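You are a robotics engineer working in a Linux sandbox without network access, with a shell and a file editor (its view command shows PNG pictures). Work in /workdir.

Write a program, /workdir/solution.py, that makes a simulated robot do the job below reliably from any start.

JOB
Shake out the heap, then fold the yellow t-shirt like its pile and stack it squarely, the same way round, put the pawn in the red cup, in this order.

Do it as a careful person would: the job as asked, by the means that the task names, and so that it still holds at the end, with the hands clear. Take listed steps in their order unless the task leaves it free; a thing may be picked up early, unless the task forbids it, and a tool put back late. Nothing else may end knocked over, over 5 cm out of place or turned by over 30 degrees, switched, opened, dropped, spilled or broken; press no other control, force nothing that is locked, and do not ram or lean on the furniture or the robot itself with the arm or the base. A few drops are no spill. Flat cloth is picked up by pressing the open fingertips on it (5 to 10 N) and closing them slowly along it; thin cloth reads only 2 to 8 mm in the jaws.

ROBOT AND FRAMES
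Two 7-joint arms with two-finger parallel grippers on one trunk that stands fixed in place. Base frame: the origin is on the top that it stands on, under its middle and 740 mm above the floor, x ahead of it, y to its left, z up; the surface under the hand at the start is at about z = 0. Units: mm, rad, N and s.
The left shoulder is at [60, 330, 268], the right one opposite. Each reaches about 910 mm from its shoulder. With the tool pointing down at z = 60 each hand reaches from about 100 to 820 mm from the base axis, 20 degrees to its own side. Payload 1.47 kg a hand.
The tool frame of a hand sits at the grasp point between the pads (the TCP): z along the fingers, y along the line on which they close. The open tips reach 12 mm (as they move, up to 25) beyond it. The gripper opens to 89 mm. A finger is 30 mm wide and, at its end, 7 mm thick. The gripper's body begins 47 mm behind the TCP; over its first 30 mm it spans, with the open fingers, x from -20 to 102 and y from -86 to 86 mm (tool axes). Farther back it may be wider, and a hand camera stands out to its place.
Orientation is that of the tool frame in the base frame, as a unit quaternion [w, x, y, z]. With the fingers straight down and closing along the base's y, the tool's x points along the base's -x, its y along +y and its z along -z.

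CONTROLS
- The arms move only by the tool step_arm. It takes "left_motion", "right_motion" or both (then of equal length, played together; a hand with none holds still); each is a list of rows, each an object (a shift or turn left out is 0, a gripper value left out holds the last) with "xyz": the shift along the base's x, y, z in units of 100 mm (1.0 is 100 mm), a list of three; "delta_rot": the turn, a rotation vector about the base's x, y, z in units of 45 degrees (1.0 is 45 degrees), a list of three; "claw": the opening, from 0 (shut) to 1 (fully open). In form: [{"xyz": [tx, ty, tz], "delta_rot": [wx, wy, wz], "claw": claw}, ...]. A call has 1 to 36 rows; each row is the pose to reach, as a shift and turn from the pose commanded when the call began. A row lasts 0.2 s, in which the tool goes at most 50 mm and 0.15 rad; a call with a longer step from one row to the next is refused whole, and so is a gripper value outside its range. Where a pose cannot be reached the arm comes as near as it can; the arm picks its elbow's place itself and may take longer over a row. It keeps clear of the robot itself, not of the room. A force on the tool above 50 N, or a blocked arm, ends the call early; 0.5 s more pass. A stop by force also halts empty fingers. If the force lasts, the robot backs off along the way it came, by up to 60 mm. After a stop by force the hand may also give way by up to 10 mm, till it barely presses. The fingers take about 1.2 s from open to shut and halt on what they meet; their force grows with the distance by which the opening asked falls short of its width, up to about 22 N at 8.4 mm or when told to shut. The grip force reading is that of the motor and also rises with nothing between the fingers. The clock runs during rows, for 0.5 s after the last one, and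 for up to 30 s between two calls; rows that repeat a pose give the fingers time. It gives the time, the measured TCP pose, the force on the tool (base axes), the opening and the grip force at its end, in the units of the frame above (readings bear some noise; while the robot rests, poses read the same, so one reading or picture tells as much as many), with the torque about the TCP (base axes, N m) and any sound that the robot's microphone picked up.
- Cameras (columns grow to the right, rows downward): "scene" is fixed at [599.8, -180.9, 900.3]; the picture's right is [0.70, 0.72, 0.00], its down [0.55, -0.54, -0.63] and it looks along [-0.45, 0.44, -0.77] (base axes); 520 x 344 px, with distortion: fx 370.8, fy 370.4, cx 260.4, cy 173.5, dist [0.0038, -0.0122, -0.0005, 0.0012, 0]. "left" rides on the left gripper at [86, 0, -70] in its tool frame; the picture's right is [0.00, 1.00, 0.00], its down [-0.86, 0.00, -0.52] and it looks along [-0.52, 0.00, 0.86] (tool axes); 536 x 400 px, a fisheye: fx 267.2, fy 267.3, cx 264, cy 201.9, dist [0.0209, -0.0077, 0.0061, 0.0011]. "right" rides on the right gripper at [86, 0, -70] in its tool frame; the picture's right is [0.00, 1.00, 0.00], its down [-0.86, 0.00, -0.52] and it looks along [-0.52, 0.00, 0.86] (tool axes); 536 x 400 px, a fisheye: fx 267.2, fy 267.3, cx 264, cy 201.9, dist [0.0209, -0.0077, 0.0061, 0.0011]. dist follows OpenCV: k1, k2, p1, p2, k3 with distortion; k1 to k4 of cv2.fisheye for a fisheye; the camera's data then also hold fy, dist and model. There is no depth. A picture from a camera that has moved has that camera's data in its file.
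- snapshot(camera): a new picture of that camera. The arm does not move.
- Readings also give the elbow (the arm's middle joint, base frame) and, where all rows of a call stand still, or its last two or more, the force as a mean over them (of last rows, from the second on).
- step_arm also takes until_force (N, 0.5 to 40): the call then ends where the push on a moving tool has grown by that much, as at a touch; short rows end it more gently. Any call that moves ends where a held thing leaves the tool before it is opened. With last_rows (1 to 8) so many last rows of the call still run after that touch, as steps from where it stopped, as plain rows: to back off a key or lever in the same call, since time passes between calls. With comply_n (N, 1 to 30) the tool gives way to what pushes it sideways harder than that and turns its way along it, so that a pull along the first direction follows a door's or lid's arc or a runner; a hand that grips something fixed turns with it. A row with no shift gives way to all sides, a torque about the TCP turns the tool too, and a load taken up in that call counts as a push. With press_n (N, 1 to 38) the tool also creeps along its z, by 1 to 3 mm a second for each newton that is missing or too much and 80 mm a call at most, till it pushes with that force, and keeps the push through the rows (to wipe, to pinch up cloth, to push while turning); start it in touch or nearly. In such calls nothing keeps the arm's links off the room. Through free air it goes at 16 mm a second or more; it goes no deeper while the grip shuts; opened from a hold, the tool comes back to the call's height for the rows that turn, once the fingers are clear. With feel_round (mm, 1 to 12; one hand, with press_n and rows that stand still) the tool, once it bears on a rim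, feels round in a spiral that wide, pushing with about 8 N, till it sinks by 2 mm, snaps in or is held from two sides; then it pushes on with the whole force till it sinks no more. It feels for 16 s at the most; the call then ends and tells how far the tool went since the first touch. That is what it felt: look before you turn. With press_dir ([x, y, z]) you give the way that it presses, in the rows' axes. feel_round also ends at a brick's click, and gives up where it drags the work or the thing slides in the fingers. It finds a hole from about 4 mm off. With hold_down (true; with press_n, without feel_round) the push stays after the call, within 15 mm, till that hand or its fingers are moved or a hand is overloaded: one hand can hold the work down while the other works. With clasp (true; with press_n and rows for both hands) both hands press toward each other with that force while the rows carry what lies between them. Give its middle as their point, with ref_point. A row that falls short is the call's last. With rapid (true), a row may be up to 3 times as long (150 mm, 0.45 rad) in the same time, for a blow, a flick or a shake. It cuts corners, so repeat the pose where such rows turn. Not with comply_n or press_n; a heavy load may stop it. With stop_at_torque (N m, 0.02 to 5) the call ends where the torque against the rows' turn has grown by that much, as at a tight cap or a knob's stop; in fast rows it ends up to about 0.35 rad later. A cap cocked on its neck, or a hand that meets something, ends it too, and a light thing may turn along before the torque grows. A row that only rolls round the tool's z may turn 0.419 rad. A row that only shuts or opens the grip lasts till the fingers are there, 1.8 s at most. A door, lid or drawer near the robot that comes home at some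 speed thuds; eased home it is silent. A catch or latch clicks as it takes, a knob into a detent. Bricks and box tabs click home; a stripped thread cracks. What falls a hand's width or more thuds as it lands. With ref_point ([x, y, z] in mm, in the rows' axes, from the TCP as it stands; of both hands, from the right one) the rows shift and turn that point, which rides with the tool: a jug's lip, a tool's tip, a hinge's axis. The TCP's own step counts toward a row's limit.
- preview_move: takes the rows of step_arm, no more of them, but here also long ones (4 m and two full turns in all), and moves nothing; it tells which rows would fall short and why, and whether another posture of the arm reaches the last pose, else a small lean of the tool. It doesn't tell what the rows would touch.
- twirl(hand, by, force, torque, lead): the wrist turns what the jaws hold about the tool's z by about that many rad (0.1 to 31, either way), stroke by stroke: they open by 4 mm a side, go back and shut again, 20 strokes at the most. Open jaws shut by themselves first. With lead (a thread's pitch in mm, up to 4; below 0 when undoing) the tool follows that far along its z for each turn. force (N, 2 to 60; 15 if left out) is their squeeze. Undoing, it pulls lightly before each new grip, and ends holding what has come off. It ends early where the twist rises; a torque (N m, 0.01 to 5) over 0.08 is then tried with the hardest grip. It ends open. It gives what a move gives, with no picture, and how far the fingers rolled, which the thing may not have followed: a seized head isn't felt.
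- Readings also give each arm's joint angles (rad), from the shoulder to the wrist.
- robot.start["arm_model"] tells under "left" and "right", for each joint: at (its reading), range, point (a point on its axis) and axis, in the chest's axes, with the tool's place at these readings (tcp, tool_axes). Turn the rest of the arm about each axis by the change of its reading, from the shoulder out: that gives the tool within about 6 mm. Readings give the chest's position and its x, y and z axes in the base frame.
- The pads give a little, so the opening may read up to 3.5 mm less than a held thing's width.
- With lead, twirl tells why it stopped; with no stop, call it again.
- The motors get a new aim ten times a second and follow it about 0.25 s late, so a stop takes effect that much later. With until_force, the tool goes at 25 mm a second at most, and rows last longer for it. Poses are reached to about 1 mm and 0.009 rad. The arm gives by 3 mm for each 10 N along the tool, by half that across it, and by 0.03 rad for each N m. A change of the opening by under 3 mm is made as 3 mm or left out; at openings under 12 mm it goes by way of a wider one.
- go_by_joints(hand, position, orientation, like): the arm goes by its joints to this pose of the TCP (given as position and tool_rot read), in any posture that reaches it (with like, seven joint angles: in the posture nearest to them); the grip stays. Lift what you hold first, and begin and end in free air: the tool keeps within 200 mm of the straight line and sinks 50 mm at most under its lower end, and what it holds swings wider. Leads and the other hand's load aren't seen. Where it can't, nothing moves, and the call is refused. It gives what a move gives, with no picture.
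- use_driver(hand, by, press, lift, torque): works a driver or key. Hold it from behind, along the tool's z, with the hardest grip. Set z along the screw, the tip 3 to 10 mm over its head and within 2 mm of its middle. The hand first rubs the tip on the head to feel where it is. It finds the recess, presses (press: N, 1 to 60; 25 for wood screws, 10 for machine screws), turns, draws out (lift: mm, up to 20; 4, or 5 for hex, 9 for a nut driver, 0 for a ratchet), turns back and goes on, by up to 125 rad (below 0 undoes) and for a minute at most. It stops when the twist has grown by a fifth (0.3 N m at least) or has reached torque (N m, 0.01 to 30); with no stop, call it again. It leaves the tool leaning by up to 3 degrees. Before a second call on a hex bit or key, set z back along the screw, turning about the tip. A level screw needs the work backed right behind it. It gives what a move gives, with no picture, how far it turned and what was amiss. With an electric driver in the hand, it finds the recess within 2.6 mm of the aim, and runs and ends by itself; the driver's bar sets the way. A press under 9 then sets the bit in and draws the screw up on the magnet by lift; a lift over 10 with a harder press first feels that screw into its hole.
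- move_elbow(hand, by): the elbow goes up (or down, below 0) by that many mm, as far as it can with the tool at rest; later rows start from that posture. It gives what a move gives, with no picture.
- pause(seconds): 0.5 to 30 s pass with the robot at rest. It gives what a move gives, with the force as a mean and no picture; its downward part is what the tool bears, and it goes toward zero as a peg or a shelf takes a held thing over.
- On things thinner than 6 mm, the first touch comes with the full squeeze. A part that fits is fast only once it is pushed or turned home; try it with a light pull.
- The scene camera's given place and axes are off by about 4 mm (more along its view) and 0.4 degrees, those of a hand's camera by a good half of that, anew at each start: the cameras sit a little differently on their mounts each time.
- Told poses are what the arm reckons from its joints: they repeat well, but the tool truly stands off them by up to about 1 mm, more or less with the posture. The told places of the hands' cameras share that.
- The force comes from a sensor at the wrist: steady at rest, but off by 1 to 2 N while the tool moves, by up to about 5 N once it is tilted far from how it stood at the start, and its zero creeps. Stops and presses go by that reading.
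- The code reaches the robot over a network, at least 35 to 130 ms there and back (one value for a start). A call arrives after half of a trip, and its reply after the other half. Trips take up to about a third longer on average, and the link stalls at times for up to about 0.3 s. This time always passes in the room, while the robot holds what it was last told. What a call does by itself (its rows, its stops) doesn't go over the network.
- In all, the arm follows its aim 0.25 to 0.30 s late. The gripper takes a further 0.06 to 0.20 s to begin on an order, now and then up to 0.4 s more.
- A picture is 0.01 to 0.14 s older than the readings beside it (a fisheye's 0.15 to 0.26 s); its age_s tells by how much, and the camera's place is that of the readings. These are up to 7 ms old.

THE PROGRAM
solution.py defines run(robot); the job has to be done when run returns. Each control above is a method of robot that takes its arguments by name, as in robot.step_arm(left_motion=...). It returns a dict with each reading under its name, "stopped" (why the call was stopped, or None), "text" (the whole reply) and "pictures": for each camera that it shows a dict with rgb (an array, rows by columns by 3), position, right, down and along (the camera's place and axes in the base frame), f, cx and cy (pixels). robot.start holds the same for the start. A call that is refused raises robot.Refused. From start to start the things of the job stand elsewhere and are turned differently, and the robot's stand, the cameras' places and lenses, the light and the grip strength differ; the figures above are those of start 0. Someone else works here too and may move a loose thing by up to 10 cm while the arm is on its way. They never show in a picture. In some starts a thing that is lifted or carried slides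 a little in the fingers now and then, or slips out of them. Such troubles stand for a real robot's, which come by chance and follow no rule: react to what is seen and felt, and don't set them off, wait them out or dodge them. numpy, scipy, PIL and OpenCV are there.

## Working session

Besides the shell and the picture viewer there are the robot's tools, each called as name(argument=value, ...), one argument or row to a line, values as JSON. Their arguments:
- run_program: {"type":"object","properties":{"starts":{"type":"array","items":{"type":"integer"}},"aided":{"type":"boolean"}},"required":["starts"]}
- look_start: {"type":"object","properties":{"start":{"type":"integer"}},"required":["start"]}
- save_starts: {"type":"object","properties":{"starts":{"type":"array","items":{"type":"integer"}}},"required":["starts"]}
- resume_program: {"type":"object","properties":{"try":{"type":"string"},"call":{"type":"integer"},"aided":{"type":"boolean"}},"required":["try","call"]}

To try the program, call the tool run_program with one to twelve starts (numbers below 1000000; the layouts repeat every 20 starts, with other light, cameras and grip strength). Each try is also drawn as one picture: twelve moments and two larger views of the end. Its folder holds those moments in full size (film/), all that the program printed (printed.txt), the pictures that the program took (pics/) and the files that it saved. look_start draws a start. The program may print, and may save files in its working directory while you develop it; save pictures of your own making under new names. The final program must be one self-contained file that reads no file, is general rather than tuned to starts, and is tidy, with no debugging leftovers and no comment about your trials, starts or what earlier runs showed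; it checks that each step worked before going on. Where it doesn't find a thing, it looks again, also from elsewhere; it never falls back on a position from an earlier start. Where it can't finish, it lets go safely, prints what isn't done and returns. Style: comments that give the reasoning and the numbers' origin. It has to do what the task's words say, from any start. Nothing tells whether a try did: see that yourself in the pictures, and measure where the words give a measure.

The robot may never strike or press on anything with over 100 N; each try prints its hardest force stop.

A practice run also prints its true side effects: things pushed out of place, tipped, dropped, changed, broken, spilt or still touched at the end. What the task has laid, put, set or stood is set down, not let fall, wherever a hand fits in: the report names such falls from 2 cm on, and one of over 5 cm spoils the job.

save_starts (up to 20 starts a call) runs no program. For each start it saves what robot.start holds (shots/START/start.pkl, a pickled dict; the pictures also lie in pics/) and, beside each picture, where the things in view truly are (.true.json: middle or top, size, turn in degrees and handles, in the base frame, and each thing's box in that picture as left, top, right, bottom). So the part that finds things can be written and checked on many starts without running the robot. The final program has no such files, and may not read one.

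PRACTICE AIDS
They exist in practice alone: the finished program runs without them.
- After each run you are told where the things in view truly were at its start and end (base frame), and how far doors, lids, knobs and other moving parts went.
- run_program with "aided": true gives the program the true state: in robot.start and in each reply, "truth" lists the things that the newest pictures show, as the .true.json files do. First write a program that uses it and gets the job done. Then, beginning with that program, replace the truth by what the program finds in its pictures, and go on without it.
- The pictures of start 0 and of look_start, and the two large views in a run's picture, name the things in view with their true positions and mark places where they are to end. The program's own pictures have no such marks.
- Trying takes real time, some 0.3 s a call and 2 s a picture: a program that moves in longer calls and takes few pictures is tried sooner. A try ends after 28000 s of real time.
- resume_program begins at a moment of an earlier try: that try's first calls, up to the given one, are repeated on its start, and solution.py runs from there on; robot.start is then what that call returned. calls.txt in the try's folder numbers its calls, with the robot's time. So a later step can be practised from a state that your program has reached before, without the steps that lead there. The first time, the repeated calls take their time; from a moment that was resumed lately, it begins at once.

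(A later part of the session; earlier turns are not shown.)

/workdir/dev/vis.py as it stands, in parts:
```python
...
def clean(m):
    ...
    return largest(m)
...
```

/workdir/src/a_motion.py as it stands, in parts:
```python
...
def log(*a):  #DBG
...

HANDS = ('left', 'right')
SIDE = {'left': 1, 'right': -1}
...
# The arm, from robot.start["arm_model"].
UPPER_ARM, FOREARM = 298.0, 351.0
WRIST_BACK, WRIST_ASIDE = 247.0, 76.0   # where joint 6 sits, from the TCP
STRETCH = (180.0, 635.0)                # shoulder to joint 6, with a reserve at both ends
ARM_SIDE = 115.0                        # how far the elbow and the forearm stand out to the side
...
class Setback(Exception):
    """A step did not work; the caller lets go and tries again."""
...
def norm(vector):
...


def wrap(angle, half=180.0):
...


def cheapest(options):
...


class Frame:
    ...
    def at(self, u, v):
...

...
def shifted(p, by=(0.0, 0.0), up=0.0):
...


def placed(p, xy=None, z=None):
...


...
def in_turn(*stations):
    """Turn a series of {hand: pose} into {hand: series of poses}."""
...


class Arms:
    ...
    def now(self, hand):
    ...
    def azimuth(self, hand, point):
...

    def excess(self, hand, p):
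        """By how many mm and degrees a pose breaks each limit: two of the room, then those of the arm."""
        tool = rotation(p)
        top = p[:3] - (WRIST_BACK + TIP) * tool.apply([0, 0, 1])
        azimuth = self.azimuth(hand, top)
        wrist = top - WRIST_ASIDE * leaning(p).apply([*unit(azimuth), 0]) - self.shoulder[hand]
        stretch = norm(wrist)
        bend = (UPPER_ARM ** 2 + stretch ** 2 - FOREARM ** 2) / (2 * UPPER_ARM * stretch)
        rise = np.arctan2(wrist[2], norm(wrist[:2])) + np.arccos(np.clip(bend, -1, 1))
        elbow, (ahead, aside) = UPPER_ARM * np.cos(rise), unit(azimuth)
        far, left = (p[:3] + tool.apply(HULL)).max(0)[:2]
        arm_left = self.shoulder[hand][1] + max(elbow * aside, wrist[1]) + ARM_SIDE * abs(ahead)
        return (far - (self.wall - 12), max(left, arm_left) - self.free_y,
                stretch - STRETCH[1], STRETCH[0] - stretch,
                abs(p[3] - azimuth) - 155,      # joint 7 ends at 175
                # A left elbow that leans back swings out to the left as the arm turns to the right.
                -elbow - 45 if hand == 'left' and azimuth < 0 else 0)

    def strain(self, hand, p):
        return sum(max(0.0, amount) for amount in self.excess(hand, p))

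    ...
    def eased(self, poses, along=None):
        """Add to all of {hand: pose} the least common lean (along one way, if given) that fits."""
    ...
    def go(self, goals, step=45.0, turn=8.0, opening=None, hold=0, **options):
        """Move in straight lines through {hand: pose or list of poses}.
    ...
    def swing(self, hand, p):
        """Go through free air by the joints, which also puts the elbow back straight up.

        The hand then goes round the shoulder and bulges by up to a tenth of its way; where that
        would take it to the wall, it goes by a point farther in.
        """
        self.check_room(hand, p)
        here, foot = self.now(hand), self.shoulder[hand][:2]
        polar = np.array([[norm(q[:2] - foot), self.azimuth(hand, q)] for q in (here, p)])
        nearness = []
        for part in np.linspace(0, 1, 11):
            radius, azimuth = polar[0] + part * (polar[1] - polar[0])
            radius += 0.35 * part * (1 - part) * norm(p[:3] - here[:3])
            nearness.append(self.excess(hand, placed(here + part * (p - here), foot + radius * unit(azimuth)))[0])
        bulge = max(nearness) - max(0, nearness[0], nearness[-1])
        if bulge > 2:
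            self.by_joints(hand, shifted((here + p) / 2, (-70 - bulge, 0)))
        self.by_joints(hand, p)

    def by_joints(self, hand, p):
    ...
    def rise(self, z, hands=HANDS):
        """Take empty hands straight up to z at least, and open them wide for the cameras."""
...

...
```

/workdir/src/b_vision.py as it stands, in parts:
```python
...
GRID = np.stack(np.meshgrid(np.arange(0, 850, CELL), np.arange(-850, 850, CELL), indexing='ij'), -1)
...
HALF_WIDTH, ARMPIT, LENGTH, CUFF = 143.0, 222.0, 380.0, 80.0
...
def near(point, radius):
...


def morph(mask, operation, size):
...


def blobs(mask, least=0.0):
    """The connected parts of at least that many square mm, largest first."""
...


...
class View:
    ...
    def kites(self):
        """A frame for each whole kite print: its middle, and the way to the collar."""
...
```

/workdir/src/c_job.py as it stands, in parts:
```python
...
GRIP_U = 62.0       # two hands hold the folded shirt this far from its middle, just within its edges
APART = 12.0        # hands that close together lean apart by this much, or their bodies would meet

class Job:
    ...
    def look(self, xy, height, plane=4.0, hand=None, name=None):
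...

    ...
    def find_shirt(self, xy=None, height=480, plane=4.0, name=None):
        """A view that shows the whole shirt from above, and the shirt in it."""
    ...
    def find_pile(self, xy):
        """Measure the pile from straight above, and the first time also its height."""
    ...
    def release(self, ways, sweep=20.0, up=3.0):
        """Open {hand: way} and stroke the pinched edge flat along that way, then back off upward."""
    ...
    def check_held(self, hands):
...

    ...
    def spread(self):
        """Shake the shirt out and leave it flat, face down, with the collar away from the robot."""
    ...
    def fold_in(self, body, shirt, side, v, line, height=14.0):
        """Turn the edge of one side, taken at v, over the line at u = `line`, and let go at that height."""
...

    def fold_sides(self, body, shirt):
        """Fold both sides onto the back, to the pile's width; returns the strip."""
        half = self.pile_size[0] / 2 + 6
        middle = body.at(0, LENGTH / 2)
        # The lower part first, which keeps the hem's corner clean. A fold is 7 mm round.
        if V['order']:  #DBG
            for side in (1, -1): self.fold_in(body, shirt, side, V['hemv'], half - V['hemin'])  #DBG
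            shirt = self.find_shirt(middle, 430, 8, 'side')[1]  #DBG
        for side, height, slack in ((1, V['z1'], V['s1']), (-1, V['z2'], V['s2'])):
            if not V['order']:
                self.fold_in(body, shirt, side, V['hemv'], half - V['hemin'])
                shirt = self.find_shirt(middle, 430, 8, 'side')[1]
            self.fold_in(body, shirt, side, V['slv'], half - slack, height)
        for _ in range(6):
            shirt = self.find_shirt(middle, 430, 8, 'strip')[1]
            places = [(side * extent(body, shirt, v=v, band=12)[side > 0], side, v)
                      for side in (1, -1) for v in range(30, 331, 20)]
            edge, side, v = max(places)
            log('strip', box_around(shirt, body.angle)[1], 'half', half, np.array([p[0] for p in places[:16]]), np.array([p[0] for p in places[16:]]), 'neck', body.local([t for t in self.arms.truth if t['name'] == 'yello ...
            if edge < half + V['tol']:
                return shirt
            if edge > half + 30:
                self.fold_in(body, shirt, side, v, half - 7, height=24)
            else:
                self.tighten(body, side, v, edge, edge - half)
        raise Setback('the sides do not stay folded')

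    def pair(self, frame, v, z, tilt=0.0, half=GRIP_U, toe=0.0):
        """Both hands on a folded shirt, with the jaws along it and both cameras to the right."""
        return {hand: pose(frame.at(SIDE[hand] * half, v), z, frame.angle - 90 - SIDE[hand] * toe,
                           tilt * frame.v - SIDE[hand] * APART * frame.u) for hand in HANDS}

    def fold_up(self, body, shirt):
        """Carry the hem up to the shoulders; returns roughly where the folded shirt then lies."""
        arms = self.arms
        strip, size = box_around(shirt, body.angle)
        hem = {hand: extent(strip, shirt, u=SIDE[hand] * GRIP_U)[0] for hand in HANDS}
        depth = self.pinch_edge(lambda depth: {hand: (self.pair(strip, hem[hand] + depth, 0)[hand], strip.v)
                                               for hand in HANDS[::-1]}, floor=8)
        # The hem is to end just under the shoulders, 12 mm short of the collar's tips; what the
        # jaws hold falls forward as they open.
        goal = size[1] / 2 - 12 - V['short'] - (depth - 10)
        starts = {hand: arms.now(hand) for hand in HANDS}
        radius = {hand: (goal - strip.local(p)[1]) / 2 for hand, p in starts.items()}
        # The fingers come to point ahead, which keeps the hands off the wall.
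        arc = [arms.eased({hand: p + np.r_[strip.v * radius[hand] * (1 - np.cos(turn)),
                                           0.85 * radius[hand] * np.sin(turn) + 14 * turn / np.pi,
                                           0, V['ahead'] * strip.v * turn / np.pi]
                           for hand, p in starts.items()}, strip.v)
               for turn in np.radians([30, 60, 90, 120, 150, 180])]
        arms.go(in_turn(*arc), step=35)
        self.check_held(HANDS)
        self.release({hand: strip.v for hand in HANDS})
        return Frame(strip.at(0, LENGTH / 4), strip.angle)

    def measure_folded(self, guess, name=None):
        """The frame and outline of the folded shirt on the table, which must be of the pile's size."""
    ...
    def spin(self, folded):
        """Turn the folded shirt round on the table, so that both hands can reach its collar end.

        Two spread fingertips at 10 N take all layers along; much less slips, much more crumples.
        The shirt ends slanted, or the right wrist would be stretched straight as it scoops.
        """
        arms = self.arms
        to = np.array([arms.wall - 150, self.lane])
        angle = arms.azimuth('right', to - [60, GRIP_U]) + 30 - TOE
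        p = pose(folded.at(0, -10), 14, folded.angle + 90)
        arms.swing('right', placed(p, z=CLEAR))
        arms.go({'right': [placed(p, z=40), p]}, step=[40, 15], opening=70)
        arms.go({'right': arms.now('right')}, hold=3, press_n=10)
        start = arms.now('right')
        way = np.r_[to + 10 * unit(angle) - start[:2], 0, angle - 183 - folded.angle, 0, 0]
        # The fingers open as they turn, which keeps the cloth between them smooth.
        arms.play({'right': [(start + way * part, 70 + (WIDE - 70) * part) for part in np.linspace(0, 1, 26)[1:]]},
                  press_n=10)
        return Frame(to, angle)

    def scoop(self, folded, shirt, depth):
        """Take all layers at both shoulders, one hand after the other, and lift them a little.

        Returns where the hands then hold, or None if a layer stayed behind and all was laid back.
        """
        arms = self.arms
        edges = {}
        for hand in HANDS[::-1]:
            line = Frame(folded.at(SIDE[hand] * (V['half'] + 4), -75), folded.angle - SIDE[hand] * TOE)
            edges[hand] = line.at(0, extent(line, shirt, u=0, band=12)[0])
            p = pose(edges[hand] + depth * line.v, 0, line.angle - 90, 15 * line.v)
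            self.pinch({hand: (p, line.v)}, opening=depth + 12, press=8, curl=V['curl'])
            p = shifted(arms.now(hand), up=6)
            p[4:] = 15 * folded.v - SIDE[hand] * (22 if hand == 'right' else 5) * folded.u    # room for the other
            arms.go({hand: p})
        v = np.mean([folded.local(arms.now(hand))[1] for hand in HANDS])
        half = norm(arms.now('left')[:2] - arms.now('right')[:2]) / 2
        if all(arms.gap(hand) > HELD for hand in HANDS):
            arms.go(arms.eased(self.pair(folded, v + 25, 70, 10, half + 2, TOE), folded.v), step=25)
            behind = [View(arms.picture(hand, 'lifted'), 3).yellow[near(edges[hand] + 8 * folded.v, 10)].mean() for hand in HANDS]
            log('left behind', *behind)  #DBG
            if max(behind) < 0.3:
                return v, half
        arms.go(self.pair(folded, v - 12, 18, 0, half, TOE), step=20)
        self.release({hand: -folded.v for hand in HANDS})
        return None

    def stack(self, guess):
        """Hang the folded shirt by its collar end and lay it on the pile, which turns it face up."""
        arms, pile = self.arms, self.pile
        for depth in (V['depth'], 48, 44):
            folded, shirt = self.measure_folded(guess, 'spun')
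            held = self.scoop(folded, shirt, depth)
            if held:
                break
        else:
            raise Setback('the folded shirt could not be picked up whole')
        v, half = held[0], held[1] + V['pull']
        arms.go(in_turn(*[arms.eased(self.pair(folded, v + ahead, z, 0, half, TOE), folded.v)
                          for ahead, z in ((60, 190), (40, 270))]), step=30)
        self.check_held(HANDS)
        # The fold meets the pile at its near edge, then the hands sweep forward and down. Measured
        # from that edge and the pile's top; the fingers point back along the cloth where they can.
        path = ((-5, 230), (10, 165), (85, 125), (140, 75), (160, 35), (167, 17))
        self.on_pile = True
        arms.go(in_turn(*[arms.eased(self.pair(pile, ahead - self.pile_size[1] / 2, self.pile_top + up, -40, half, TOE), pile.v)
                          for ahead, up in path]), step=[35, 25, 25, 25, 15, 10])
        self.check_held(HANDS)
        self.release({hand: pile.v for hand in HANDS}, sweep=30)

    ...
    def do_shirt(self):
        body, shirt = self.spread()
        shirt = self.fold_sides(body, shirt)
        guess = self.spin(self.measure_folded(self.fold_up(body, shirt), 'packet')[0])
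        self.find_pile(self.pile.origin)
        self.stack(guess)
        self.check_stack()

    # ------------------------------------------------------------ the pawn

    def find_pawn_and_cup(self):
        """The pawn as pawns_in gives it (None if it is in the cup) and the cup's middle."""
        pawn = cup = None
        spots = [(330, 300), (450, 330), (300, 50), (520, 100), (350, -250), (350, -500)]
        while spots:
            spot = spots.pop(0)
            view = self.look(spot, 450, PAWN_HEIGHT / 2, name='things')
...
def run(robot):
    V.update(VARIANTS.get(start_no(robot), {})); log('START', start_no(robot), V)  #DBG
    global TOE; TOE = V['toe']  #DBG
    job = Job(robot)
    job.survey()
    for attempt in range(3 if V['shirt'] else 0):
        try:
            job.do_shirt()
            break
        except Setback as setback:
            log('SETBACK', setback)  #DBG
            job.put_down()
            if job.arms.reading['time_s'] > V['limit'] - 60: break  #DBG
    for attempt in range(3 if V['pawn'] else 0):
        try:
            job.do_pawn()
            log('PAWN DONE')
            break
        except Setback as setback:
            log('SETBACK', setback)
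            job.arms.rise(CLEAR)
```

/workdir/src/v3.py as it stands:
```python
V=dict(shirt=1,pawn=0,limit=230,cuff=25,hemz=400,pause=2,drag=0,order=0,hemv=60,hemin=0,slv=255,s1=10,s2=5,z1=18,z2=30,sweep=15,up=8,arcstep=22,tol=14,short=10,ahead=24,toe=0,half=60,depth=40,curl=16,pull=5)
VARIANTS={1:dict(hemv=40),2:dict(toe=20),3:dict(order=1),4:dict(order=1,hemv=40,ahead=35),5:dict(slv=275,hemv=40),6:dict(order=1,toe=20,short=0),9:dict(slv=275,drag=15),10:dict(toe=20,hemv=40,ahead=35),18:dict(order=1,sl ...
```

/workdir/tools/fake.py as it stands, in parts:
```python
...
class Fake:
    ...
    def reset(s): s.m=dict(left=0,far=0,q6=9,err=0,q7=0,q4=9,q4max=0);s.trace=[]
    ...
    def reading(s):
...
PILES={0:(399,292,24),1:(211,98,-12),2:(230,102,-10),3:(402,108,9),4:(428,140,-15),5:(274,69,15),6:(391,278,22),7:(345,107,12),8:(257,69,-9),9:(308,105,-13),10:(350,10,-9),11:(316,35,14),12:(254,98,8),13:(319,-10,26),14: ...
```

```bash
cd /workdir; cp -r src src_023 && python3 - <<'E'
import re
p='src/a_motion.py';s=open(p).read()
old=s[s.index("        arm_left = self.shoulder"):s.index("    def strain(")]
new='''        # An upper arm that leans back swings out to the left as the arm turns to the right.
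        behind = (ELBOW_AHEAD - elbow) * np.sin(np.radians(np.clip(-1.5 * azimuth, 0, 90))) - 20
        arm_left = max(max(elbow * aside, wrist[1]) + ARM_SIDE * abs(ahead), behind + ARM_SIDE)
        return (far - (self.wall - 12), max(left, self.shoulder[hand][1] + arm_left) - self.free_y,
                stretch - STRETCH[1], STRETCH[0] - stretch,
                abs(p[3] - azimuth) - 155)      # joint 7 ends at 175

'''
s=s.replace(old,new)
s=s.replace("UPPER_ARM, FOREARM = 298.0, 351.0\n","UPPER_ARM, FOREARM = 298.0, 351.0\nELBOW_AHEAD = 52.0                      # how far the elbow sits ahead of the upper arm's axis\n")
s=s.replace("self.by_joints(hand, shifted((here + p) / 2, (-70 - bulge, 0)))","self.by_joints(hand, self.eased({hand: shifted((here + p) / 2, (-70 - bulge, 0))})[hand])")
open(p,'w').write(s)

p='src/c_job.py';s=open(p).read()
old=s[s.index("    def fold_sides("):s.index("        for _ in range(6):\n            shirt = self.find_shirt(middle, 430, 8, 'strip')")]
new='''    def fold_sides(self, body, shirt):
        """Fold both sides onto the back, to the pile's width; returns the strip."""
        half = self.pile_size[0] / 2 + 6    # the pile's rounded edges make it look narrower than it is
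        middle = body.at(0, LENGTH / 2)
        # The lower part first, which keeps the hem's corners clean.
        for side in (1, -1):
            self.fold_in(body, shirt, side, V['hemv'], half)
        shirt = self.find_shirt(middle, 430, 8, 'side')[1]
        # A sleeve is taken at its thickest, and the second one comes to lie on the first.
        for side, height, slack in ((1, 18, V['s1']), (-1, 30, V['s2'])):
            self.fold_in(body, shirt, side, V['slv'], half - slack, height)
'''
s=s.replace(old,new)
old=s[s.index("    def pair("):s.index("    def fold_up(")]
new='''    def pair(self, frame, v, z, tilt=0.0, half=GRIP_U, apart=APART):
        """Both hands on a folded shirt, with the jaws along it and both cameras to the right."""
        return {hand: pose(frame.at(SIDE[hand] * half, v), z, frame.angle - 90,
                           tilt * frame.v - SIDE[hand] * apart * frame.u) for hand in HANDS}

    def eased_pair(self, frame, v, z, tilt, half):
        """The same, as near to that tilt as walls and reach allow; each hand may also lean out further."""
        options = []
        for trial in range(-84, 37, 4):
            leans = [(1.5 * more, self.pair(frame, v, z, trial, half, APART + more)) for more in (0, 8, 16)]
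            best = {hand: cheapest([(cost + 3 * self.arms.strain(hand, poses[hand]), poses[hand]) for cost, poses in leans])
                    for hand in HANDS}
            options.append((abs(trial - tilt) + sum(cost for cost, _ in best.values()),
                            {hand: p for hand, (_, p) in best.items()}))
        return cheapest(options)[1]

'''
s=s.replace(old,new)
s=s.replace('''        to = np.array([arms.wall - 150, self.lane])
        angle = arms.azimuth('right', to - [60, GRIP_U]) + 30 - TOE
''','''        to = np.array([arms.wall - 160, np.clip(-170, self.lane - 80, self.lane + 80)])
        angle = arms.azimuth('right', to - [60, GRIP_U]) + 30
''')
s=s.replace("line = Frame(folded.at(SIDE[hand] * (V['half'] + 4), -75), folded.angle - SIDE[hand] * TOE)","line = Frame(folded.at(SIDE[hand] * (GRIP_U + 2), -75), folded.angle)")
s=s.replace("arms.go(arms.eased(self.pair(folded, v + 25, 70, 10, half + 2, TOE), folded.v), step=25)","arms.go(self.eased_pair(folded, v + 25, 70, 10, half + 2), step=25)")
s=s.replace("arms.go(self.pair(folded, v - 12, 18, 0, half, TOE), step=20)","arms.go(self.pair(folded, v - 12, 18, 0, half), step=20)")
old=s[s.index("    def stack("):s.index("    # ------------------------------------------------------------ the pawn")]
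new='''    def lay_on_pile(self, folded, v, half):
        """Hang the folded shirt by its collar end and lay it on the pile, which turns it face up."""
        arms, pile = self.arms, self.pile
        carry = self.pile_top + HANGING + 40
        arms.go(in_turn(self.eased_pair(folded, v + 60, 190, 0, half), self.eased_pair(folded, v + 40, carry, 0, half)),
                step=30)
        self.check_held(HANDS)
        # The fold meets the pile at its near edge, then the hands sweep forward and down, with the
        # fingers pointing back along the cloth where they can.
        start, edge = folded.at(0, v + 40), Frame(pile.at(0, -self.pile_size[1] / 2), pile.angle)
        stations = [self.eased_pair(Frame(start + part * (edge.origin - start), folded.angle + part * (pile.angle - folded.angle)),
                                    0, carry, -40 * part, half) for part in np.linspace(0, 1, 6)[1:]]
        stations += [self.eased_pair(edge, ahead * HANGING, self.pile_top + up * HANGING, -40, half)
                     for ahead, up in ((0.06, 1.0), (0.51, 0.76), (0.84, 0.46), (0.96, 0.22))]
        # The last pose must leave room for the stroke with which the hands let go.
        stations.append({hand: placed(p, p[:2] - 30 * pile.v, self.pile_top + 17)
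                         for hand, p in self.eased_pair(edge, HANGING + 30, self.pile_top + 70, -40, half).items()})
        self.on_pile = True
        arms.go(in_turn(*stations), step=[35] * 5 + [20, 25, 25, 15, 10])
        self.check_held(HANDS)
        self.release({hand: pile.v for hand in HANDS}, sweep=30)

    def stack(self, guess):
        for depth in (40, 48, 44):
            folded, shirt = self.measure_folded(guess, 'spun')
            held = self.scoop(folded, shirt, depth)
            if held:
                log('held', *held)  #DBG
                return self.lay_on_pile(folded, held[0], held[1] + 5)   # a little taut
        raise Setback('the folded shirt could not be picked up whole')

    def check_stack(self):
        """The print must show squarely over the pile's, and no cloth reach far beyond the pile's edges."""
        pile = self.pile
        view = self.look(pile.origin, 400, self.pile_top + 20, name='placed')
        cloth = morph(ndimage.binary_fill_holes(view.yellow), cv2.MORPH_OPEN, 4)
        stack = next((patch for patch in blobs(cloth, 5000) if patch[near(pile.origin, 30)].any()), None)
        kite = next((kite for kite in view.kites() if norm(kite.origin - pile.origin) < 60), None)
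        if stack is None or kite is None:
            raise Setback('the shirt does not lie face up on the pile')
        local = pile.local(GRID[stack])
        log('placed', local.min(0), local.max(0), pile.local(kite.origin), wrap(kite.angle - pile.angle), 'size', self.pile_size)  #DBG
        # The job allows 25 mm; the pile looks 6 mm smaller on each side, and as much is kept in hand.
        if (np.abs(local).max(0) > self.pile_size / 2 + 25).any():
            raise Setback('the shirt sticks out over the pile')
        if (np.abs(pile.local(kite.origin) - (0, 3)) > 17).any() or abs(wrap(kite.angle - pile.angle)) > 9:
            raise Setback('the shirt lies askew on the pile')

    def do_shirt(self):
        body, shirt = self.spread()
        shirt = self.fold_sides(body, shirt)
        guess = self.spin(self.measure_folded(self.fold_up(body, shirt), 'packet')[0])
        self.find_pile(self.pile.origin)
        self.stack(guess)
        self.check_stack()

'''
s=s.replace(old,new)
s=s.replace("APART = 12.0 ","HANGING = 160.0     # how much of the folded shirt hangs below the jaws that hold its collar end\nAPART = 12.0 ")
s=s.replace("opening=depth + 12, press=8, curl=V['curl']","opening=depth + 12, press=8, curl=16")
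s=s.replace("    global TOE; TOE = V['toe']  #DBG\n","")
open(p,'w').write(s)
open('src/v3.py','w').write("""V=dict(shirt=1,pawn=0,limit=330,cuff=25,hemz=400,pause=2,drag=0,hemv=60,slv=275,s1=7,s2=2,sweep=15,up=8,arcstep=22,tol=14,short=10,ahead=24)
VARIANTS={}
""")
E
cat > tools/t_lay.py <<'E'
import sys;sys.path.insert(0,'/workdir/tools')
from fake import *;from env import src
g=src('a_motion','b_vision','v3','c_job');g['Arms'].note=lambda *a:None
pose,Frame=g['pose'],g['Frame']
LANE={0:-50,6:-55,16:-55,1:-175,2:-160,3:-180,4:-175,9:-180,5:-205,7:-185,8:-180,10:-270,11:-250,12:-180,13:-295,14:-260,15:-180,17:-205,18:-165,19:-295}
def trial(s,d=(0,0,0),verbose=False):
    f=Fake();j=g['Job'](f);a=j.arms;a.reading=f.reading();x,y,an=np.add(PILES[s],d)
    a.wall=728 if s in(0,6,16,3,4,9) else 678;a.free_y=455 if s not in (0,6,16) else 600
    j.pile=Frame((x,y),an);j.pile_size=np.array([166.,189]);j.pile_top=40;j.lane=LANE[s]
    to=np.array([a.wall-160,np.clip(-170,j.lane-80,j.lane+80)]);folded=Frame(to+[10,0],a.azimuth('right',to-[60,62])+30+3)
    for h in f.q: a.by_joints(h,g['PARK'][h])
    f.reset()
    shirt=g['hull_region'](g['box_corners'](folded,(90,95)))
    g['View']=lambda *a:type('V',(),{'yellow':np.zeros(g['GRID'].shape[:2])});a.picture=lambda *a:None
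    try:
        v,half=j.scoop(folded,shirt,40);m1=dict(f.m);f.reset()
        j.lay_on_pile(folded,v,half+5);last=[a.now(h)[4:].round().tolist() for h in f.q];a.rise(120);r=''
    except g['Setback'] as e: r=str(e);m1=dict(f.m);last=''
    fm=lambda m:f"left {m['left']:.0f} far {m['far']-a.wall:.0f} q6 {m['q6']:.2f} err {m['err']:.0f} q4 {m['q4']:.2f}-{m['q4max']:.2f}"
    print(s,d,'| scoop',fm(m1),'| lay',fm(f.m),last,r)
    if verbose:
        for t in f.trace: print(t)
if __name__=='__main__':
    for s in range(20): trial(s)
E
time python3 tools/t_lay.py
```

```text
0 (0, 0, 0) | scoop left 466 far -32 q6 0.13 err 0 q4 1.25-2.25 | lay left 503 far -11 q6 0.36 err 0 q4 0.82-2.75 [[12.0, -8.0], [2.0, 14.0]] 
1 (0, 0, 0) | scoop left 468 far -29 q6 0.21 err 0 q4 1.25-2.44 | lay left 490 far -15 q6 0.71 err 0 q4 1.59-2.46 [[-42.0, -3.0], [-37.0, 20.0]] 
2 (0, 0, 0) | scoop left 468 far -29 q6 0.21 err 0 q4 1.25-2.44 | lay left 492 far -15 q6 0.71 err 0 q4 1.59-2.43 [[-41.0, -5.0], [-37.0, 19.0]] 
3 (0, 0, 0) | scoop left 465 far -44 q6 0.11 err 0 q4 1.12-2.29 | lay left 476 far -13 q6 0.74 err 0 q4 0.91-2.23 [[-30.0, -17.0], [-33.0, 7.0]] 
4 (0, 0, 0) | scoop left 465 far -44 q6 0.11 err 0 q4 1.12-2.29 | lay left 453 far -13 q6 0.74 err 0 q4 1.33-1.91 [[-30.0, -4.0], [-24.0, 19.0]] 
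5 (0, 0, 0) | scoop left 468 far -29 q6 0.21 err 0 q4 1.25-2.44 | lay left 496 far -15 q6 0.71 err 0 q4 1.49-2.53 [[-36.0, -22.0], [-42.0, 1.0]] 
6 (0, 0, 0) | scoop left 466 far -33 q6 0.13 err 0 q4 1.23-2.26 | lay left 501 far -12 q6 0.46 err 0 q4 0.80-2.71 [[8.0, -10.0], [-1.0, 13.0]] 
7 (0, 0, 0) | scoop left 468 far -29 q6 0.21 err 0 q4 1.25-2.44 | lay left 500 far -15 q6 0.71 err 0 q4 1.13-2.41 [[-33.0, -19.0], [-38.0, 4.0]] 
8 (0, 0, 0) | scoop left 468 far -29 q6 0.21 err 0 q4 1.25-2.44 | lay left 491 far -15 q6 0.71 err 0 q4 1.59-2.38 [[-41.0, -6.0], [-38.0, 18.0]] 
9 (0, 0, 0) | scoop left 465 far -44 q6 0.11 err 0 q4 1.12-2.29 | lay left 486 far -13 q6 0.74 err 0 q4 1.33-2.33 [[-42.0, -3.0], [-36.0, 21.0]] 
10 (0, 0, 0) | scoop left 467 far -26 q6 0.21 err 0 q4 1.19-2.46 | lay left 470 far -11 q6 0.71 err 0 q4 1.52-2.27 [[-37.0, -6.0], [-34.0, 17.0]] 
11 (0, 0, 0) | scoop left 468 far -29 q6 0.21 err 0 q4 1.25-2.44 | lay left 493 far -15 q6 0.71 err 0 q4 1.40-2.40 [[-36.0, -21.0], [-42.0, 2.0]] 
12 (0, 0, 0) | scoop left 468 far -29 q6 0.21 err 0 q4 1.25-2.44 | lay left 504 far -15 q6 0.71 err 0 q4 1.59-2.54 [[-38.0, -17.0], [-41.0, 6.0]] 
13 (0, 0, 0) | scoop left 488 far -60 q6 0.22 err 0 q4 1.11-2.49 | lay left 485 far -20 q6 0.74 err 0 q4 1.28-2.45 [[-31.0, -28.0], [-41.0, -7.0]] 
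14 (0, 0, 0) | scoop left 467 far -28 q6 0.21 err 0 q4 1.22-2.45 | lay left 489 far -12 q6 0.71 err 0 q4 1.23-2.43 [[-33.0, -25.0], [-42.0, -2.0]] 
15 (0, 0, 0) | scoop left 468 far -29 q6 0.21 err 0 q4 1.25-2.44 | lay left 499 far -15 q6 0.71 err 0 q4 1.57-2.44 [[-39.0, -14.0], [-41.0, 10.0]] 
16 (0, 0, 0) | scoop left 466 far -33 q6 0.13 err 0 q4 1.23-2.26 | lay left 478 far -12 q6 0.72 err 0 q4 0.80-2.13 [[-29.0, -9.0], [-25.0, 23.0]] 
17 (0, 0, 0) | scoop left 468 far -29 q6 0.21 err 0 q4 1.25-2.44 | lay left 501 far -11 q6 0.71 err 0 q4 0.92-2.44 [[-20.0, -23.0], [-30.0, -2.0]] 
18 (0, 0, 0) | scoop left 468 far -29 q6 0.21 err 0 q4 1.25-2.44 | lay left 500 far -15 q6 0.71 err 0 q4 1.59-2.57 [[-41.0, -9.0], [-39.0, 15.0]] 
19 (0, 0, 0) | scoop left 488 far -60 q6 0.22 err 0 q4 1.11-2.49 | lay left 461 far -20 q6 0.74 err 0 q4 1.31-2.44 [[-42.0, 2.0], [-34.0, 24.0]] 
real	0m8.716s
user	0m8.512s
sys	0m0.256s
```

```bash
cd /workdir; cat > /tmp/t2.py <<'E'
import sys;sys.path.insert(0,'/workdir/tools')
from t_lay import *
trial(12,verbose=True)
E
python3 /tmp/t2.py | awk 'NR==1||NR%3==0' | cut -c1-150; for s in 19 14 18 4 3 9; do grep -A12 "snap right spun" runs/023_start$s/log.txt | grep "pinch" | tail -n 20 | sed 's/.*pinch //;s/F\[.*q=/q=/' | sed -n '3p'; grep -B4 "snap left lifted" runs/023_start$s/log.txt | grep "pinch\|scoop" | sed 's/.* r=[0-9]* //;s/F\[[^]]*\]//g' | sed -n 2p; done
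```

```text
12 (0, 0, 0) | scoop left 468 far -29 q6 0.21 err 0 q4 1.25-2.44 | lay left 504 far -15 q6 0.71 err 0 q4 1.59-2.54 [[-38.0, -17.0], [-41.0, 6.0]] 
(344, [462.0, -135.0, 142.0], [0.96, 0.44, -0.06, 1.77, -0.21, 0.76, 0.29])
(369, [475.0, -119.0, 214.0], [0.93, 0.35, -0.06, 1.7, -0.18, 0.92, 0.22])
(406, [443.0, -110.0, 264.0], [0.84, 0.21, 0.0, 1.74, 0.04, 0.99, 0.02])
(464, [383.0, -47.0, 263.0], [0.76, -0.04, -0.01, 2.05, 0.34, 1.01, -0.35])
(487, [328.0, 14.0, 260.0], [0.7, -0.14, -0.14, 2.19, 0.63, 1.3, -0.75])
(488, [271.0, 71.0, 255.0], [0.64, -0.16, -0.25, 2.29, 0.68, 1.6, -1.0])
(494, [212.0, 125.0, 252.0], [0.62, -0.21, -0.31, 2.4, 0.61, 1.79, -1.14])
(492, [175.0, 161.0, 236.0], [0.61, -0.21, -0.34, 2.49, 0.53, 1.86, -1.26])
(498, [197.0, 164.0, 204.0], [0.6, -0.25, -0.32, 2.53, 0.47, 1.68, -1.27])
(504, [246.0, 171.0, 180.0], [0.58, -0.29, -0.3, 2.54, 0.39, 1.46, -1.27])
(458, [299.0, 179.0, 132.0], [0.57, -0.02, -0.35, 2.42, 0.42, 1.37, -1.42])
(434, [318.0, 181.0, 93.0], [0.56, 0.13, -0.35, 2.37, 0.47, 1.31, -1.51])
(428, [324.0, 182.0, 85.0], [0.56, 0.17, -0.35, 2.35, 0.48, 1.3, -1.53])
(420, [354.0, 187.0, 97.0], [0.54, 0.22, -0.36, 2.24, 0.47, 1.37, -1.53])
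(443, [342.0, 185.0, 154.0], [0.55, 0.07, -0.37, 2.24, 0.41, 1.48, -1.44])
R[514, -370, 10, -59, 27, 16] q=[-0.7, 0.3, 0.6, 2.5, 1.5, 0.2, -0.6]   NOTE hardest press of base, trunk or arm so far: 50 N
pinch L[450, -261, 7, -59, 27, 16]  o=6.8 q=[1.3, 1.3, -0.4, 0.7, -0.2, 1.2, 0.2]   NOTE hardest press of base, trunk or arm so far: 50 N
R[521, -340, 11, -55, 26, 17] q=[-0.8, 0.3, 0.8, 2.5, 1.5, 0.1, -0.6]  
pinch L[453, -233, 5, -56, 26, 17]  o=5.3 q=[1.4, 1.2, -0.4, 1.0, -0.2, 1.2, 0.3]  
R[538, -236, 6, -45, 22, 22] q=[-0.8, 0.5, 1.0, 2.5, 1.0, -0.1, -0.2]  
pinch L[447, -148, 6, -45, 22, 22]  o=6.1 q=[1.3, 0.9, -0.4, 1.4, -0.3, 1.0, 0.5]  
R[571, -257, 8, -48, 23, 21] q=[0.2, 0.4, -0.1, 2.3, 1.5, 0.3, -0.4]  
pinch L[484, -169, 7, -48, 24, 20]  o=5.9 q=[1.4, 1.0, -0.5, 1.2, -0.1, 1.1, 0.3]  
R[593, -264, 5, -44, 22, 22] q=[0.0, 0.4, 0.0, 2.2, 1.3, 0.3, -0.4]  
pinch L[504, -175, 7, -44, 22, 22]  o=7.7 q=[1.1, 1.1, -0.2, 1.0, -0.4, 1.2, 0.4]  
R[594, -266, 6, -45, 22, 22] q=[0.1, 0.4, -0.1, 2.2, 1.4, 0.4, -0.4]  
pinch L[506, -170, 8, -44, 22, 22]  o=7.1 q=[0.9, 1.1, 0.3, 1.0, -0.8, 1.3, 0.6]  
```

```bash
cd /workdir; sed -i 's/np.clip(-1.5 \* azimuth, 0, 90))) - 20/np.clip(-2.5 * azimuth, 0, 90))) - 15/' src/a_motion.py
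python3 - <<'E'
p='/workdir/tools/t_lay.py';s=open(p).read()
s=s.replace("def trial(s,d=(0,0,0),verbose=False):","def trial(s,d=(0,0,0),verbose=False,back=160,off=30,ty=-170):").replace("a.wall-160,np.clip(-170,","a.wall-back,np.clip(ty,").replace("to-[60,62])+30+3)","to-[60,62])+off+3)").replace("print(s,d,","print(s,d,back,off,ty,")
open(p,'w').write(s)
E
cat > /tmp/t2.py <<'E'
import sys;sys.path.insert(0,'/workdir/tools')
from t_lay import *
for s in (12,19,4,0):
  for back,off in ((160,30),(160,42),(170,42),(170,50),(150,42)): trial(s,back=back,off=off)
E
python3 /tmp/t2.py | cut -c1-170
```

```text
12 (0, 0, 0) 160 30 -170 | scoop left 468 far -29 q6 0.21 err 0 q4 1.25-2.44 | lay left 477 far -15 q6 0.71 err 0 q4 1.50-2.48 [[-38.0, -17.0], [-41.0, 6.0]] 
12 (0, 0, 0) 160 42 -170 | scoop left 486 far -13 q6 0.35 err 0 q4 0.83-2.33 | lay left 486 far -10 q6 0.88 err 0 q4 1.25-2.48 [[-38.0, -17.0], [-41.0, 6.0]] 
12 (0, 0, 0) 170 42 -170 | scoop left 486 far -19 q6 0.36 err 0 q4 0.86-2.36 | lay left 486 far -12 q6 0.85 err 0 q4 1.29-2.48 [[-38.0, -17.0], [-41.0, 6.0]] 
12 (0, 0, 0) 170 50 -170 | scoop left 0 far -678 q6 9.00 err 0 q4 9.00-0.00 | lay left 0 far -678 q6 9.00 err 0 q4 9.00-0.00  a wall is in the way
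12 (0, 0, 0) 150 42 -170 | scoop left 485 far -8 q6 0.35 err 0 q4 0.78-2.29 | lay left 487 far -0 q6 0.83 err 0 q4 1.12-2.48 [[-38.0, -17.0], [-41.0, 6.0]] 
19 (0, 0, 0) 160 30 -170 | scoop left 488 far -60 q6 0.22 err 0 q4 1.11-2.49 | lay left 461 far -20 q6 0.74 err 0 q4 1.31-2.44 [[-42.0, 2.0], [-34.0, 24.0]] 
19 (0, 0, 0) 160 42 -170 | scoop left 486 far -22 q6 0.35 err 4 q4 -0.76-2.38 | lay left 349 far -13 q6 0.93 err 0 q4 -1.24-2.45 [[-42.0, 2.0], [-34.0, 24.0]] 
19 (0, 0, 0) 170 42 -170 | scoop left 487 far -35 q6 0.35 err 0 q4 0.40-2.41 | lay left 462 far -11 q6 0.88 err 0 q4 1.31-2.44 [[-42.0, 2.0], [-34.0, 24.0]] 
19 (0, 0, 0) 170 50 -170 | scoop left 490 far -11 q6 0.43 err 33 q4 0.31-2.33 | lay left 485 far -1 q6 0.90 err 0 q4 0.83-2.47 [[-42.0, 2.0], [-34.0, 24.0]] 
19 (0, 0, 0) 150 42 -170 | scoop left 489 far -12 q6 0.34 err 10 q4 -0.73-2.35 | lay left 349 far -12 q6 0.91 err 0 q4 -1.24-2.45 [[-42.0, 2.0], [-34.0, 24.0]] 
4 (0, 0, 0) 160 30 -170 | scoop left 465 far -44 q6 0.11 err 0 q4 1.12-2.29 | lay left 453 far -13 q6 0.74 err 0 q4 1.33-1.91 [[-30.0, -4.0], [-24.0, 19.0]] 
4 (0, 0, 0) 160 42 -170 | scoop left 460 far -16 q6 0.33 err 9 q4 -0.71-2.17 | lay left 442 far -12 q6 0.93 err 0 q4 -1.17-1.83 [[-30.0, -4.0], [-24.0, 19.0]] 
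4 (0, 0, 0) 170 42 -170 | scoop left 461 far -22 q6 0.33 err 0 q4 0.53-2.20 | lay left 461 far -11 q6 0.85 err 0 q4 1.36-1.97 [[-30.0, -4.0], [-24.0, 19.0]] 
4 (0, 0, 0) 170 50 -170 | scoop left 0 far -728 q6 9.00 err 0 q4 9.00-0.00 | lay left 0 far -728 q6 9.00 err 0 q4 9.00-0.00  a wall is in the way
4 (0, 0, 0) 150 42 -170 | scoop left 459 far -12 q6 0.32 err 11 q4 -0.61-2.14 | lay left 446 far -0 q6 0.87 err 0 q4 -1.15-1.84 [[-30.0, -4.0], [-24.0, 19.0]] 
0 (0, 0, 0) 160 30 -170 | scoop left 466 far -32 q6 0.13 err 0 q4 1.25-2.25 | lay left 503 far -11 q6 0.36 err 0 q4 0.82-2.75 [[12.0, -8.0], [2.0, 14.0]] 
0 (0, 0, 0) 160 42 -170 | scoop left 463 far -8 q6 0.34 err 0 q4 0.82-2.12 | lay left 552 far -2 q6 0.35 err 0 q4 0.82-2.75 [[12.0, -8.0], [2.0, 14.0]] 
0 (0, 0, 0) 170 42 -170 | scoop left 463 far -14 q6 0.34 err 0 q4 0.87-2.15 | lay left 548 far -11 q6 0.35 err 0 q4 0.82-2.75 [[12.0, -8.0], [2.0, 14.0]] 
0 (0, 0, 0) 170 50 -170 | scoop left 0 far -35 q6 0.46 err 0 q4 1.98-2.10 | lay left 0 far -35 q6 0.46 err 0 q4 1.98-2.10  a wall is in the way
0 (0, 0, 0) 150 42 -170 | scoop left 0 far -39 q6 0.34 err 0 q4 2.00-2.10 | lay left 0 far -39 q6 0.34 err 0 q4 2.00-2.10  a wall is in the way
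```

```bash
cd /workdir; sed -i 's/arms.wall - 160, np.clip(-170, /arms.wall - 170, np.clip(-160, /; s/to - \[60, GRIP_U\]) + 30/to - [60, GRIP_U]) + 32/' src/c_job.py; sed -i 's/back=160,off=30,ty=-170/back=170,off=32,ty=-160/' tools/t_lay.py
cat > /tmp/t2.py <<'E'
import sys;sys.path.insert(0,'/workdir/tools')
from t_lay import *
for s in range(20): trial(s)
for s,ds in ((18,[(-40,0,0),(0,70,10),(0,-80,-10)]),(4,[(70,0,0),(0,80,10)]),(16,[(70,30,0),(0,80,10),(-80,0,0)]),(0,[(60,60,0),(-70,50,0)]),(17,[(70,30,5)]),(13,[(0,-80,5)])):
  for d in ds: trial(s,d)
E
python3 /tmp/t2.py | sed 's/170 32 -160//' | cut -c1-170
```

```text
0 (0, 0, 0)  | scoop left 466 far -35 q6 0.17 err 0 q4 1.22-2.26 | lay left 508 far -12 q6 0.36 err 0 q4 0.82-2.75 [[12.0, -8.0], [2.0, 14.0]] 
1 (0, 0, 0)  | scoop left 468 far -31 q6 0.24 err 0 q4 1.25-2.44 | lay left 476 far -11 q6 0.70 err 0 q4 1.56-2.43 [[-42.0, -3.0], [-37.0, 20.0]] 
2 (0, 0, 0)  | scoop left 468 far -31 q6 0.24 err 0 q4 1.25-2.44 | lay left 479 far -11 q6 0.70 err 0 q4 1.59-2.40 [[-41.0, -5.0], [-37.0, 19.0]] 
3 (0, 0, 0)  | scoop left 465 far -45 q6 0.16 err 0 q4 1.12-2.29 | lay left 475 far -15 q6 0.73 err 0 q4 0.91-2.23 [[-30.0, -17.0], [-33.0, 7.0]] 
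4 (0, 0, 0)  | scoop left 465 far -45 q6 0.16 err 0 q4 1.12-2.29 | lay left 457 far -13 q6 0.73 err 0 q4 1.35-1.94 [[-30.0, -4.0], [-24.0, 19.0]] 
5 (0, 0, 0)  | scoop left 468 far -31 q6 0.24 err 0 q4 1.25-2.44 | lay left 481 far -11 q6 0.70 err 0 q4 1.45-2.48 [[-36.0, -22.0], [-42.0, 1.0]] 
6 (0, 0, 0)  | scoop left 466 far -37 q6 0.17 err 0 q4 1.20-2.26 | lay left 508 far -13 q6 0.46 err 0 q4 0.80-2.71 [[8.0, -10.0], [-1.0, 13.0]] 
7 (0, 0, 0)  | scoop left 468 far -31 q6 0.24 err 0 q4 1.25-2.44 | lay left 484 far -11 q6 0.70 err 0 q4 1.12-2.38 [[-33.0, -19.0], [-38.0, 4.0]] 
8 (0, 0, 0)  | scoop left 468 far -31 q6 0.24 err 0 q4 1.25-2.44 | lay left 476 far -11 q6 0.70 err 0 q4 1.60-2.34 [[-41.0, -6.0], [-38.0, 18.0]] 
9 (0, 0, 0)  | scoop left 465 far -45 q6 0.16 err 0 q4 1.12-2.29 | lay left 474 far -15 q6 0.73 err 0 q4 1.35-2.25 [[-42.0, -3.0], [-36.0, 21.0]] 
10 (0, 0, 0)  | scoop left 467 far -27 q6 0.25 err 0 q4 1.16-2.48 | lay left 472 far -15 q6 0.72 err 0 q4 1.52-2.27 [[-37.0, -6.0], [-34.0, 17.0]] 
11 (0, 0, 0)  | scoop left 468 far -30 q6 0.24 err 0 q4 1.22-2.45 | lay left 476 far -15 q6 0.71 err 0 q4 1.40-2.37 [[-36.0, -21.0], [-42.0, 2.0]] 
12 (0, 0, 0)  | scoop left 468 far -31 q6 0.24 err 0 q4 1.25-2.44 | lay left 479 far -11 q6 0.70 err 0 q4 1.41-2.48 [[-38.0, -17.0], [-41.0, 6.0]] 
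13 (0, 0, 0)  | scoop left 488 far -63 q6 0.25 err 0 q4 1.07-2.51 | lay left 475 far -24 q6 0.74 err 0 q4 1.28-2.43 [[-31.0, -28.0], [-41.0, -7.0]] 
14 (0, 0, 0)  | scoop left 468 far -28 q6 0.25 err 0 q4 1.19-2.47 | lay left 480 far -13 q6 0.71 err 0 q4 1.23-2.41 [[-33.0, -25.0], [-42.0, -2.0]] 
15 (0, 0, 0)  | scoop left 468 far -31 q6 0.24 err 0 q4 1.25-2.44 | lay left 481 far -11 q6 0.70 err 0 q4 1.50-2.37 [[-39.0, -14.0], [-41.0, 10.0]] 
16 (0, 0, 0)  | scoop left 466 far -37 q6 0.17 err 0 q4 1.20-2.26 | lay left 484 far -13 q6 0.72 err 0 q4 0.80-2.15 [[-29.0, -9.0], [-25.0, 23.0]] 
17 (0, 0, 0)  | scoop left 468 far -31 q6 0.24 err 0 q4 1.25-2.44 | lay left 479 far -11 q6 0.70 err 0 q4 0.92-2.39 [[-20.0, -23.0], [-30.0, -2.0]] 
18 (0, 0, 0)  | scoop left 468 far -31 q6 0.24 err 0 q4 1.25-2.44 | lay left 480 far -11 q6 0.70 err 0 q4 1.49-2.54 [[-41.0, -9.0], [-39.0, 15.0]] 
19 (0, 0, 0)  | scoop left 488 far -63 q6 0.25 err 0 q4 1.07-2.51 | lay left 462 far -21 q6 0.74 err 0 q4 1.31-2.44 [[-42.0, 2.0], [-34.0, 24.0]] 
18 (-40, 0, 0)  | scoop left 468 far -31 q6 0.24 err 0 q4 1.25-2.44 | lay left 484 far -11 q6 0.70 err 0 q4 1.50-2.63 [[-41.0, -9.0], [-39.0, 15.0]] 
18 (0, 70, 10)  | scoop left 468 far -31 q6 0.24 err 0 q4 1.25-2.44 | lay left 568 far -11 q6 0.70 err 0 q4 1.30-2.83 [[-39.0, -16.0], [-41.0, 8.0]] 
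18 (0, -80, -10)  | scoop left 468 far -31 q6 0.24 err 0 q4 1.25-2.44 | lay left 476 far -11 q6 0.70 err 0 q4 1.60-2.62 [[-42.0, -2.0], [-36.0, 21.0]] 
4 (70, 0, 0)  | scoop left 465 far -45 q6 0.16 err 0 q4 1.12-2.29 | lay left 444 far -15 q6 0.73 err 0 q4 1.33-1.83 [[-11.0, -10.0], [-5.0, 14.0]] 
4 (0, 80, 10)  | scoop left 465 far -45 q6 0.16 err 0 q4 1.12-2.29 | lay left 468 far -15 q6 0.73 err 0 q4 0.81-2.05 [[-25.0, -10.0], [-23.0, 14.0]] 
16 (70, 30, 0)  | scoop left 466 far -37 q6 0.17 err 0 q4 1.20-2.26 | lay left 470 far -13 q6 0.70 err 0 q4 0.80-2.21 [[6.0, -13.0], [9.0, 11.0]] 
16 (0, 80, 10)  | scoop left 466 far -37 q6 0.17 err 0 q4 1.20-2.26 | lay left 492 far -13 q6 0.48 err 0 q4 0.84-2.56 [[17.0, -11.0], [15.0, 13.0]] 
16 (-80, 0, 0)  | scoop left 466 far -37 q6 0.17 err 0 q4 1.20-2.26 | lay left 508 far -13 q6 0.72 err 0 q4 0.84-2.36 [[-41.0, -7.0], [-38.0, 17.0]] 
0 (60, 60, 0)  | scoop left 466 far -35 q6 0.17 err 0 q4 1.22-2.26 | lay left 528 far -12 q6 0.02 err 0 q4 0.83-2.72 [[30.0, 0.0], [21.0, 22.0]] 
0 (-70, 50, 0)  | scoop left 466 far -35 q6 0.17 err 0 q4 1.22-2.26 | lay left 535 far -12 q6 0.46 err 0 q4 0.81-2.89 [[12.0, -8.0], [2.0, 14.0]] 
17 (70, 30, 5)  | scoop left 468 far -31 q6 0.24 err 0 q4 1.25-2.44 | lay left 482 far -11 q6 0.63 err 0 q4 0.91-2.43 [[-0.0, -14.0], [-13.0, 6.0]] 
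13 (0, -80, 5)  | scoop left 488 far -63 q6 0.25 err 0 q4 1.07-2.51 | lay left 475 far -24 q6 0.74 err 0 q4 1.45-2.38 [[-28.0, -31.0], [-40.0, -10.0]] 
```

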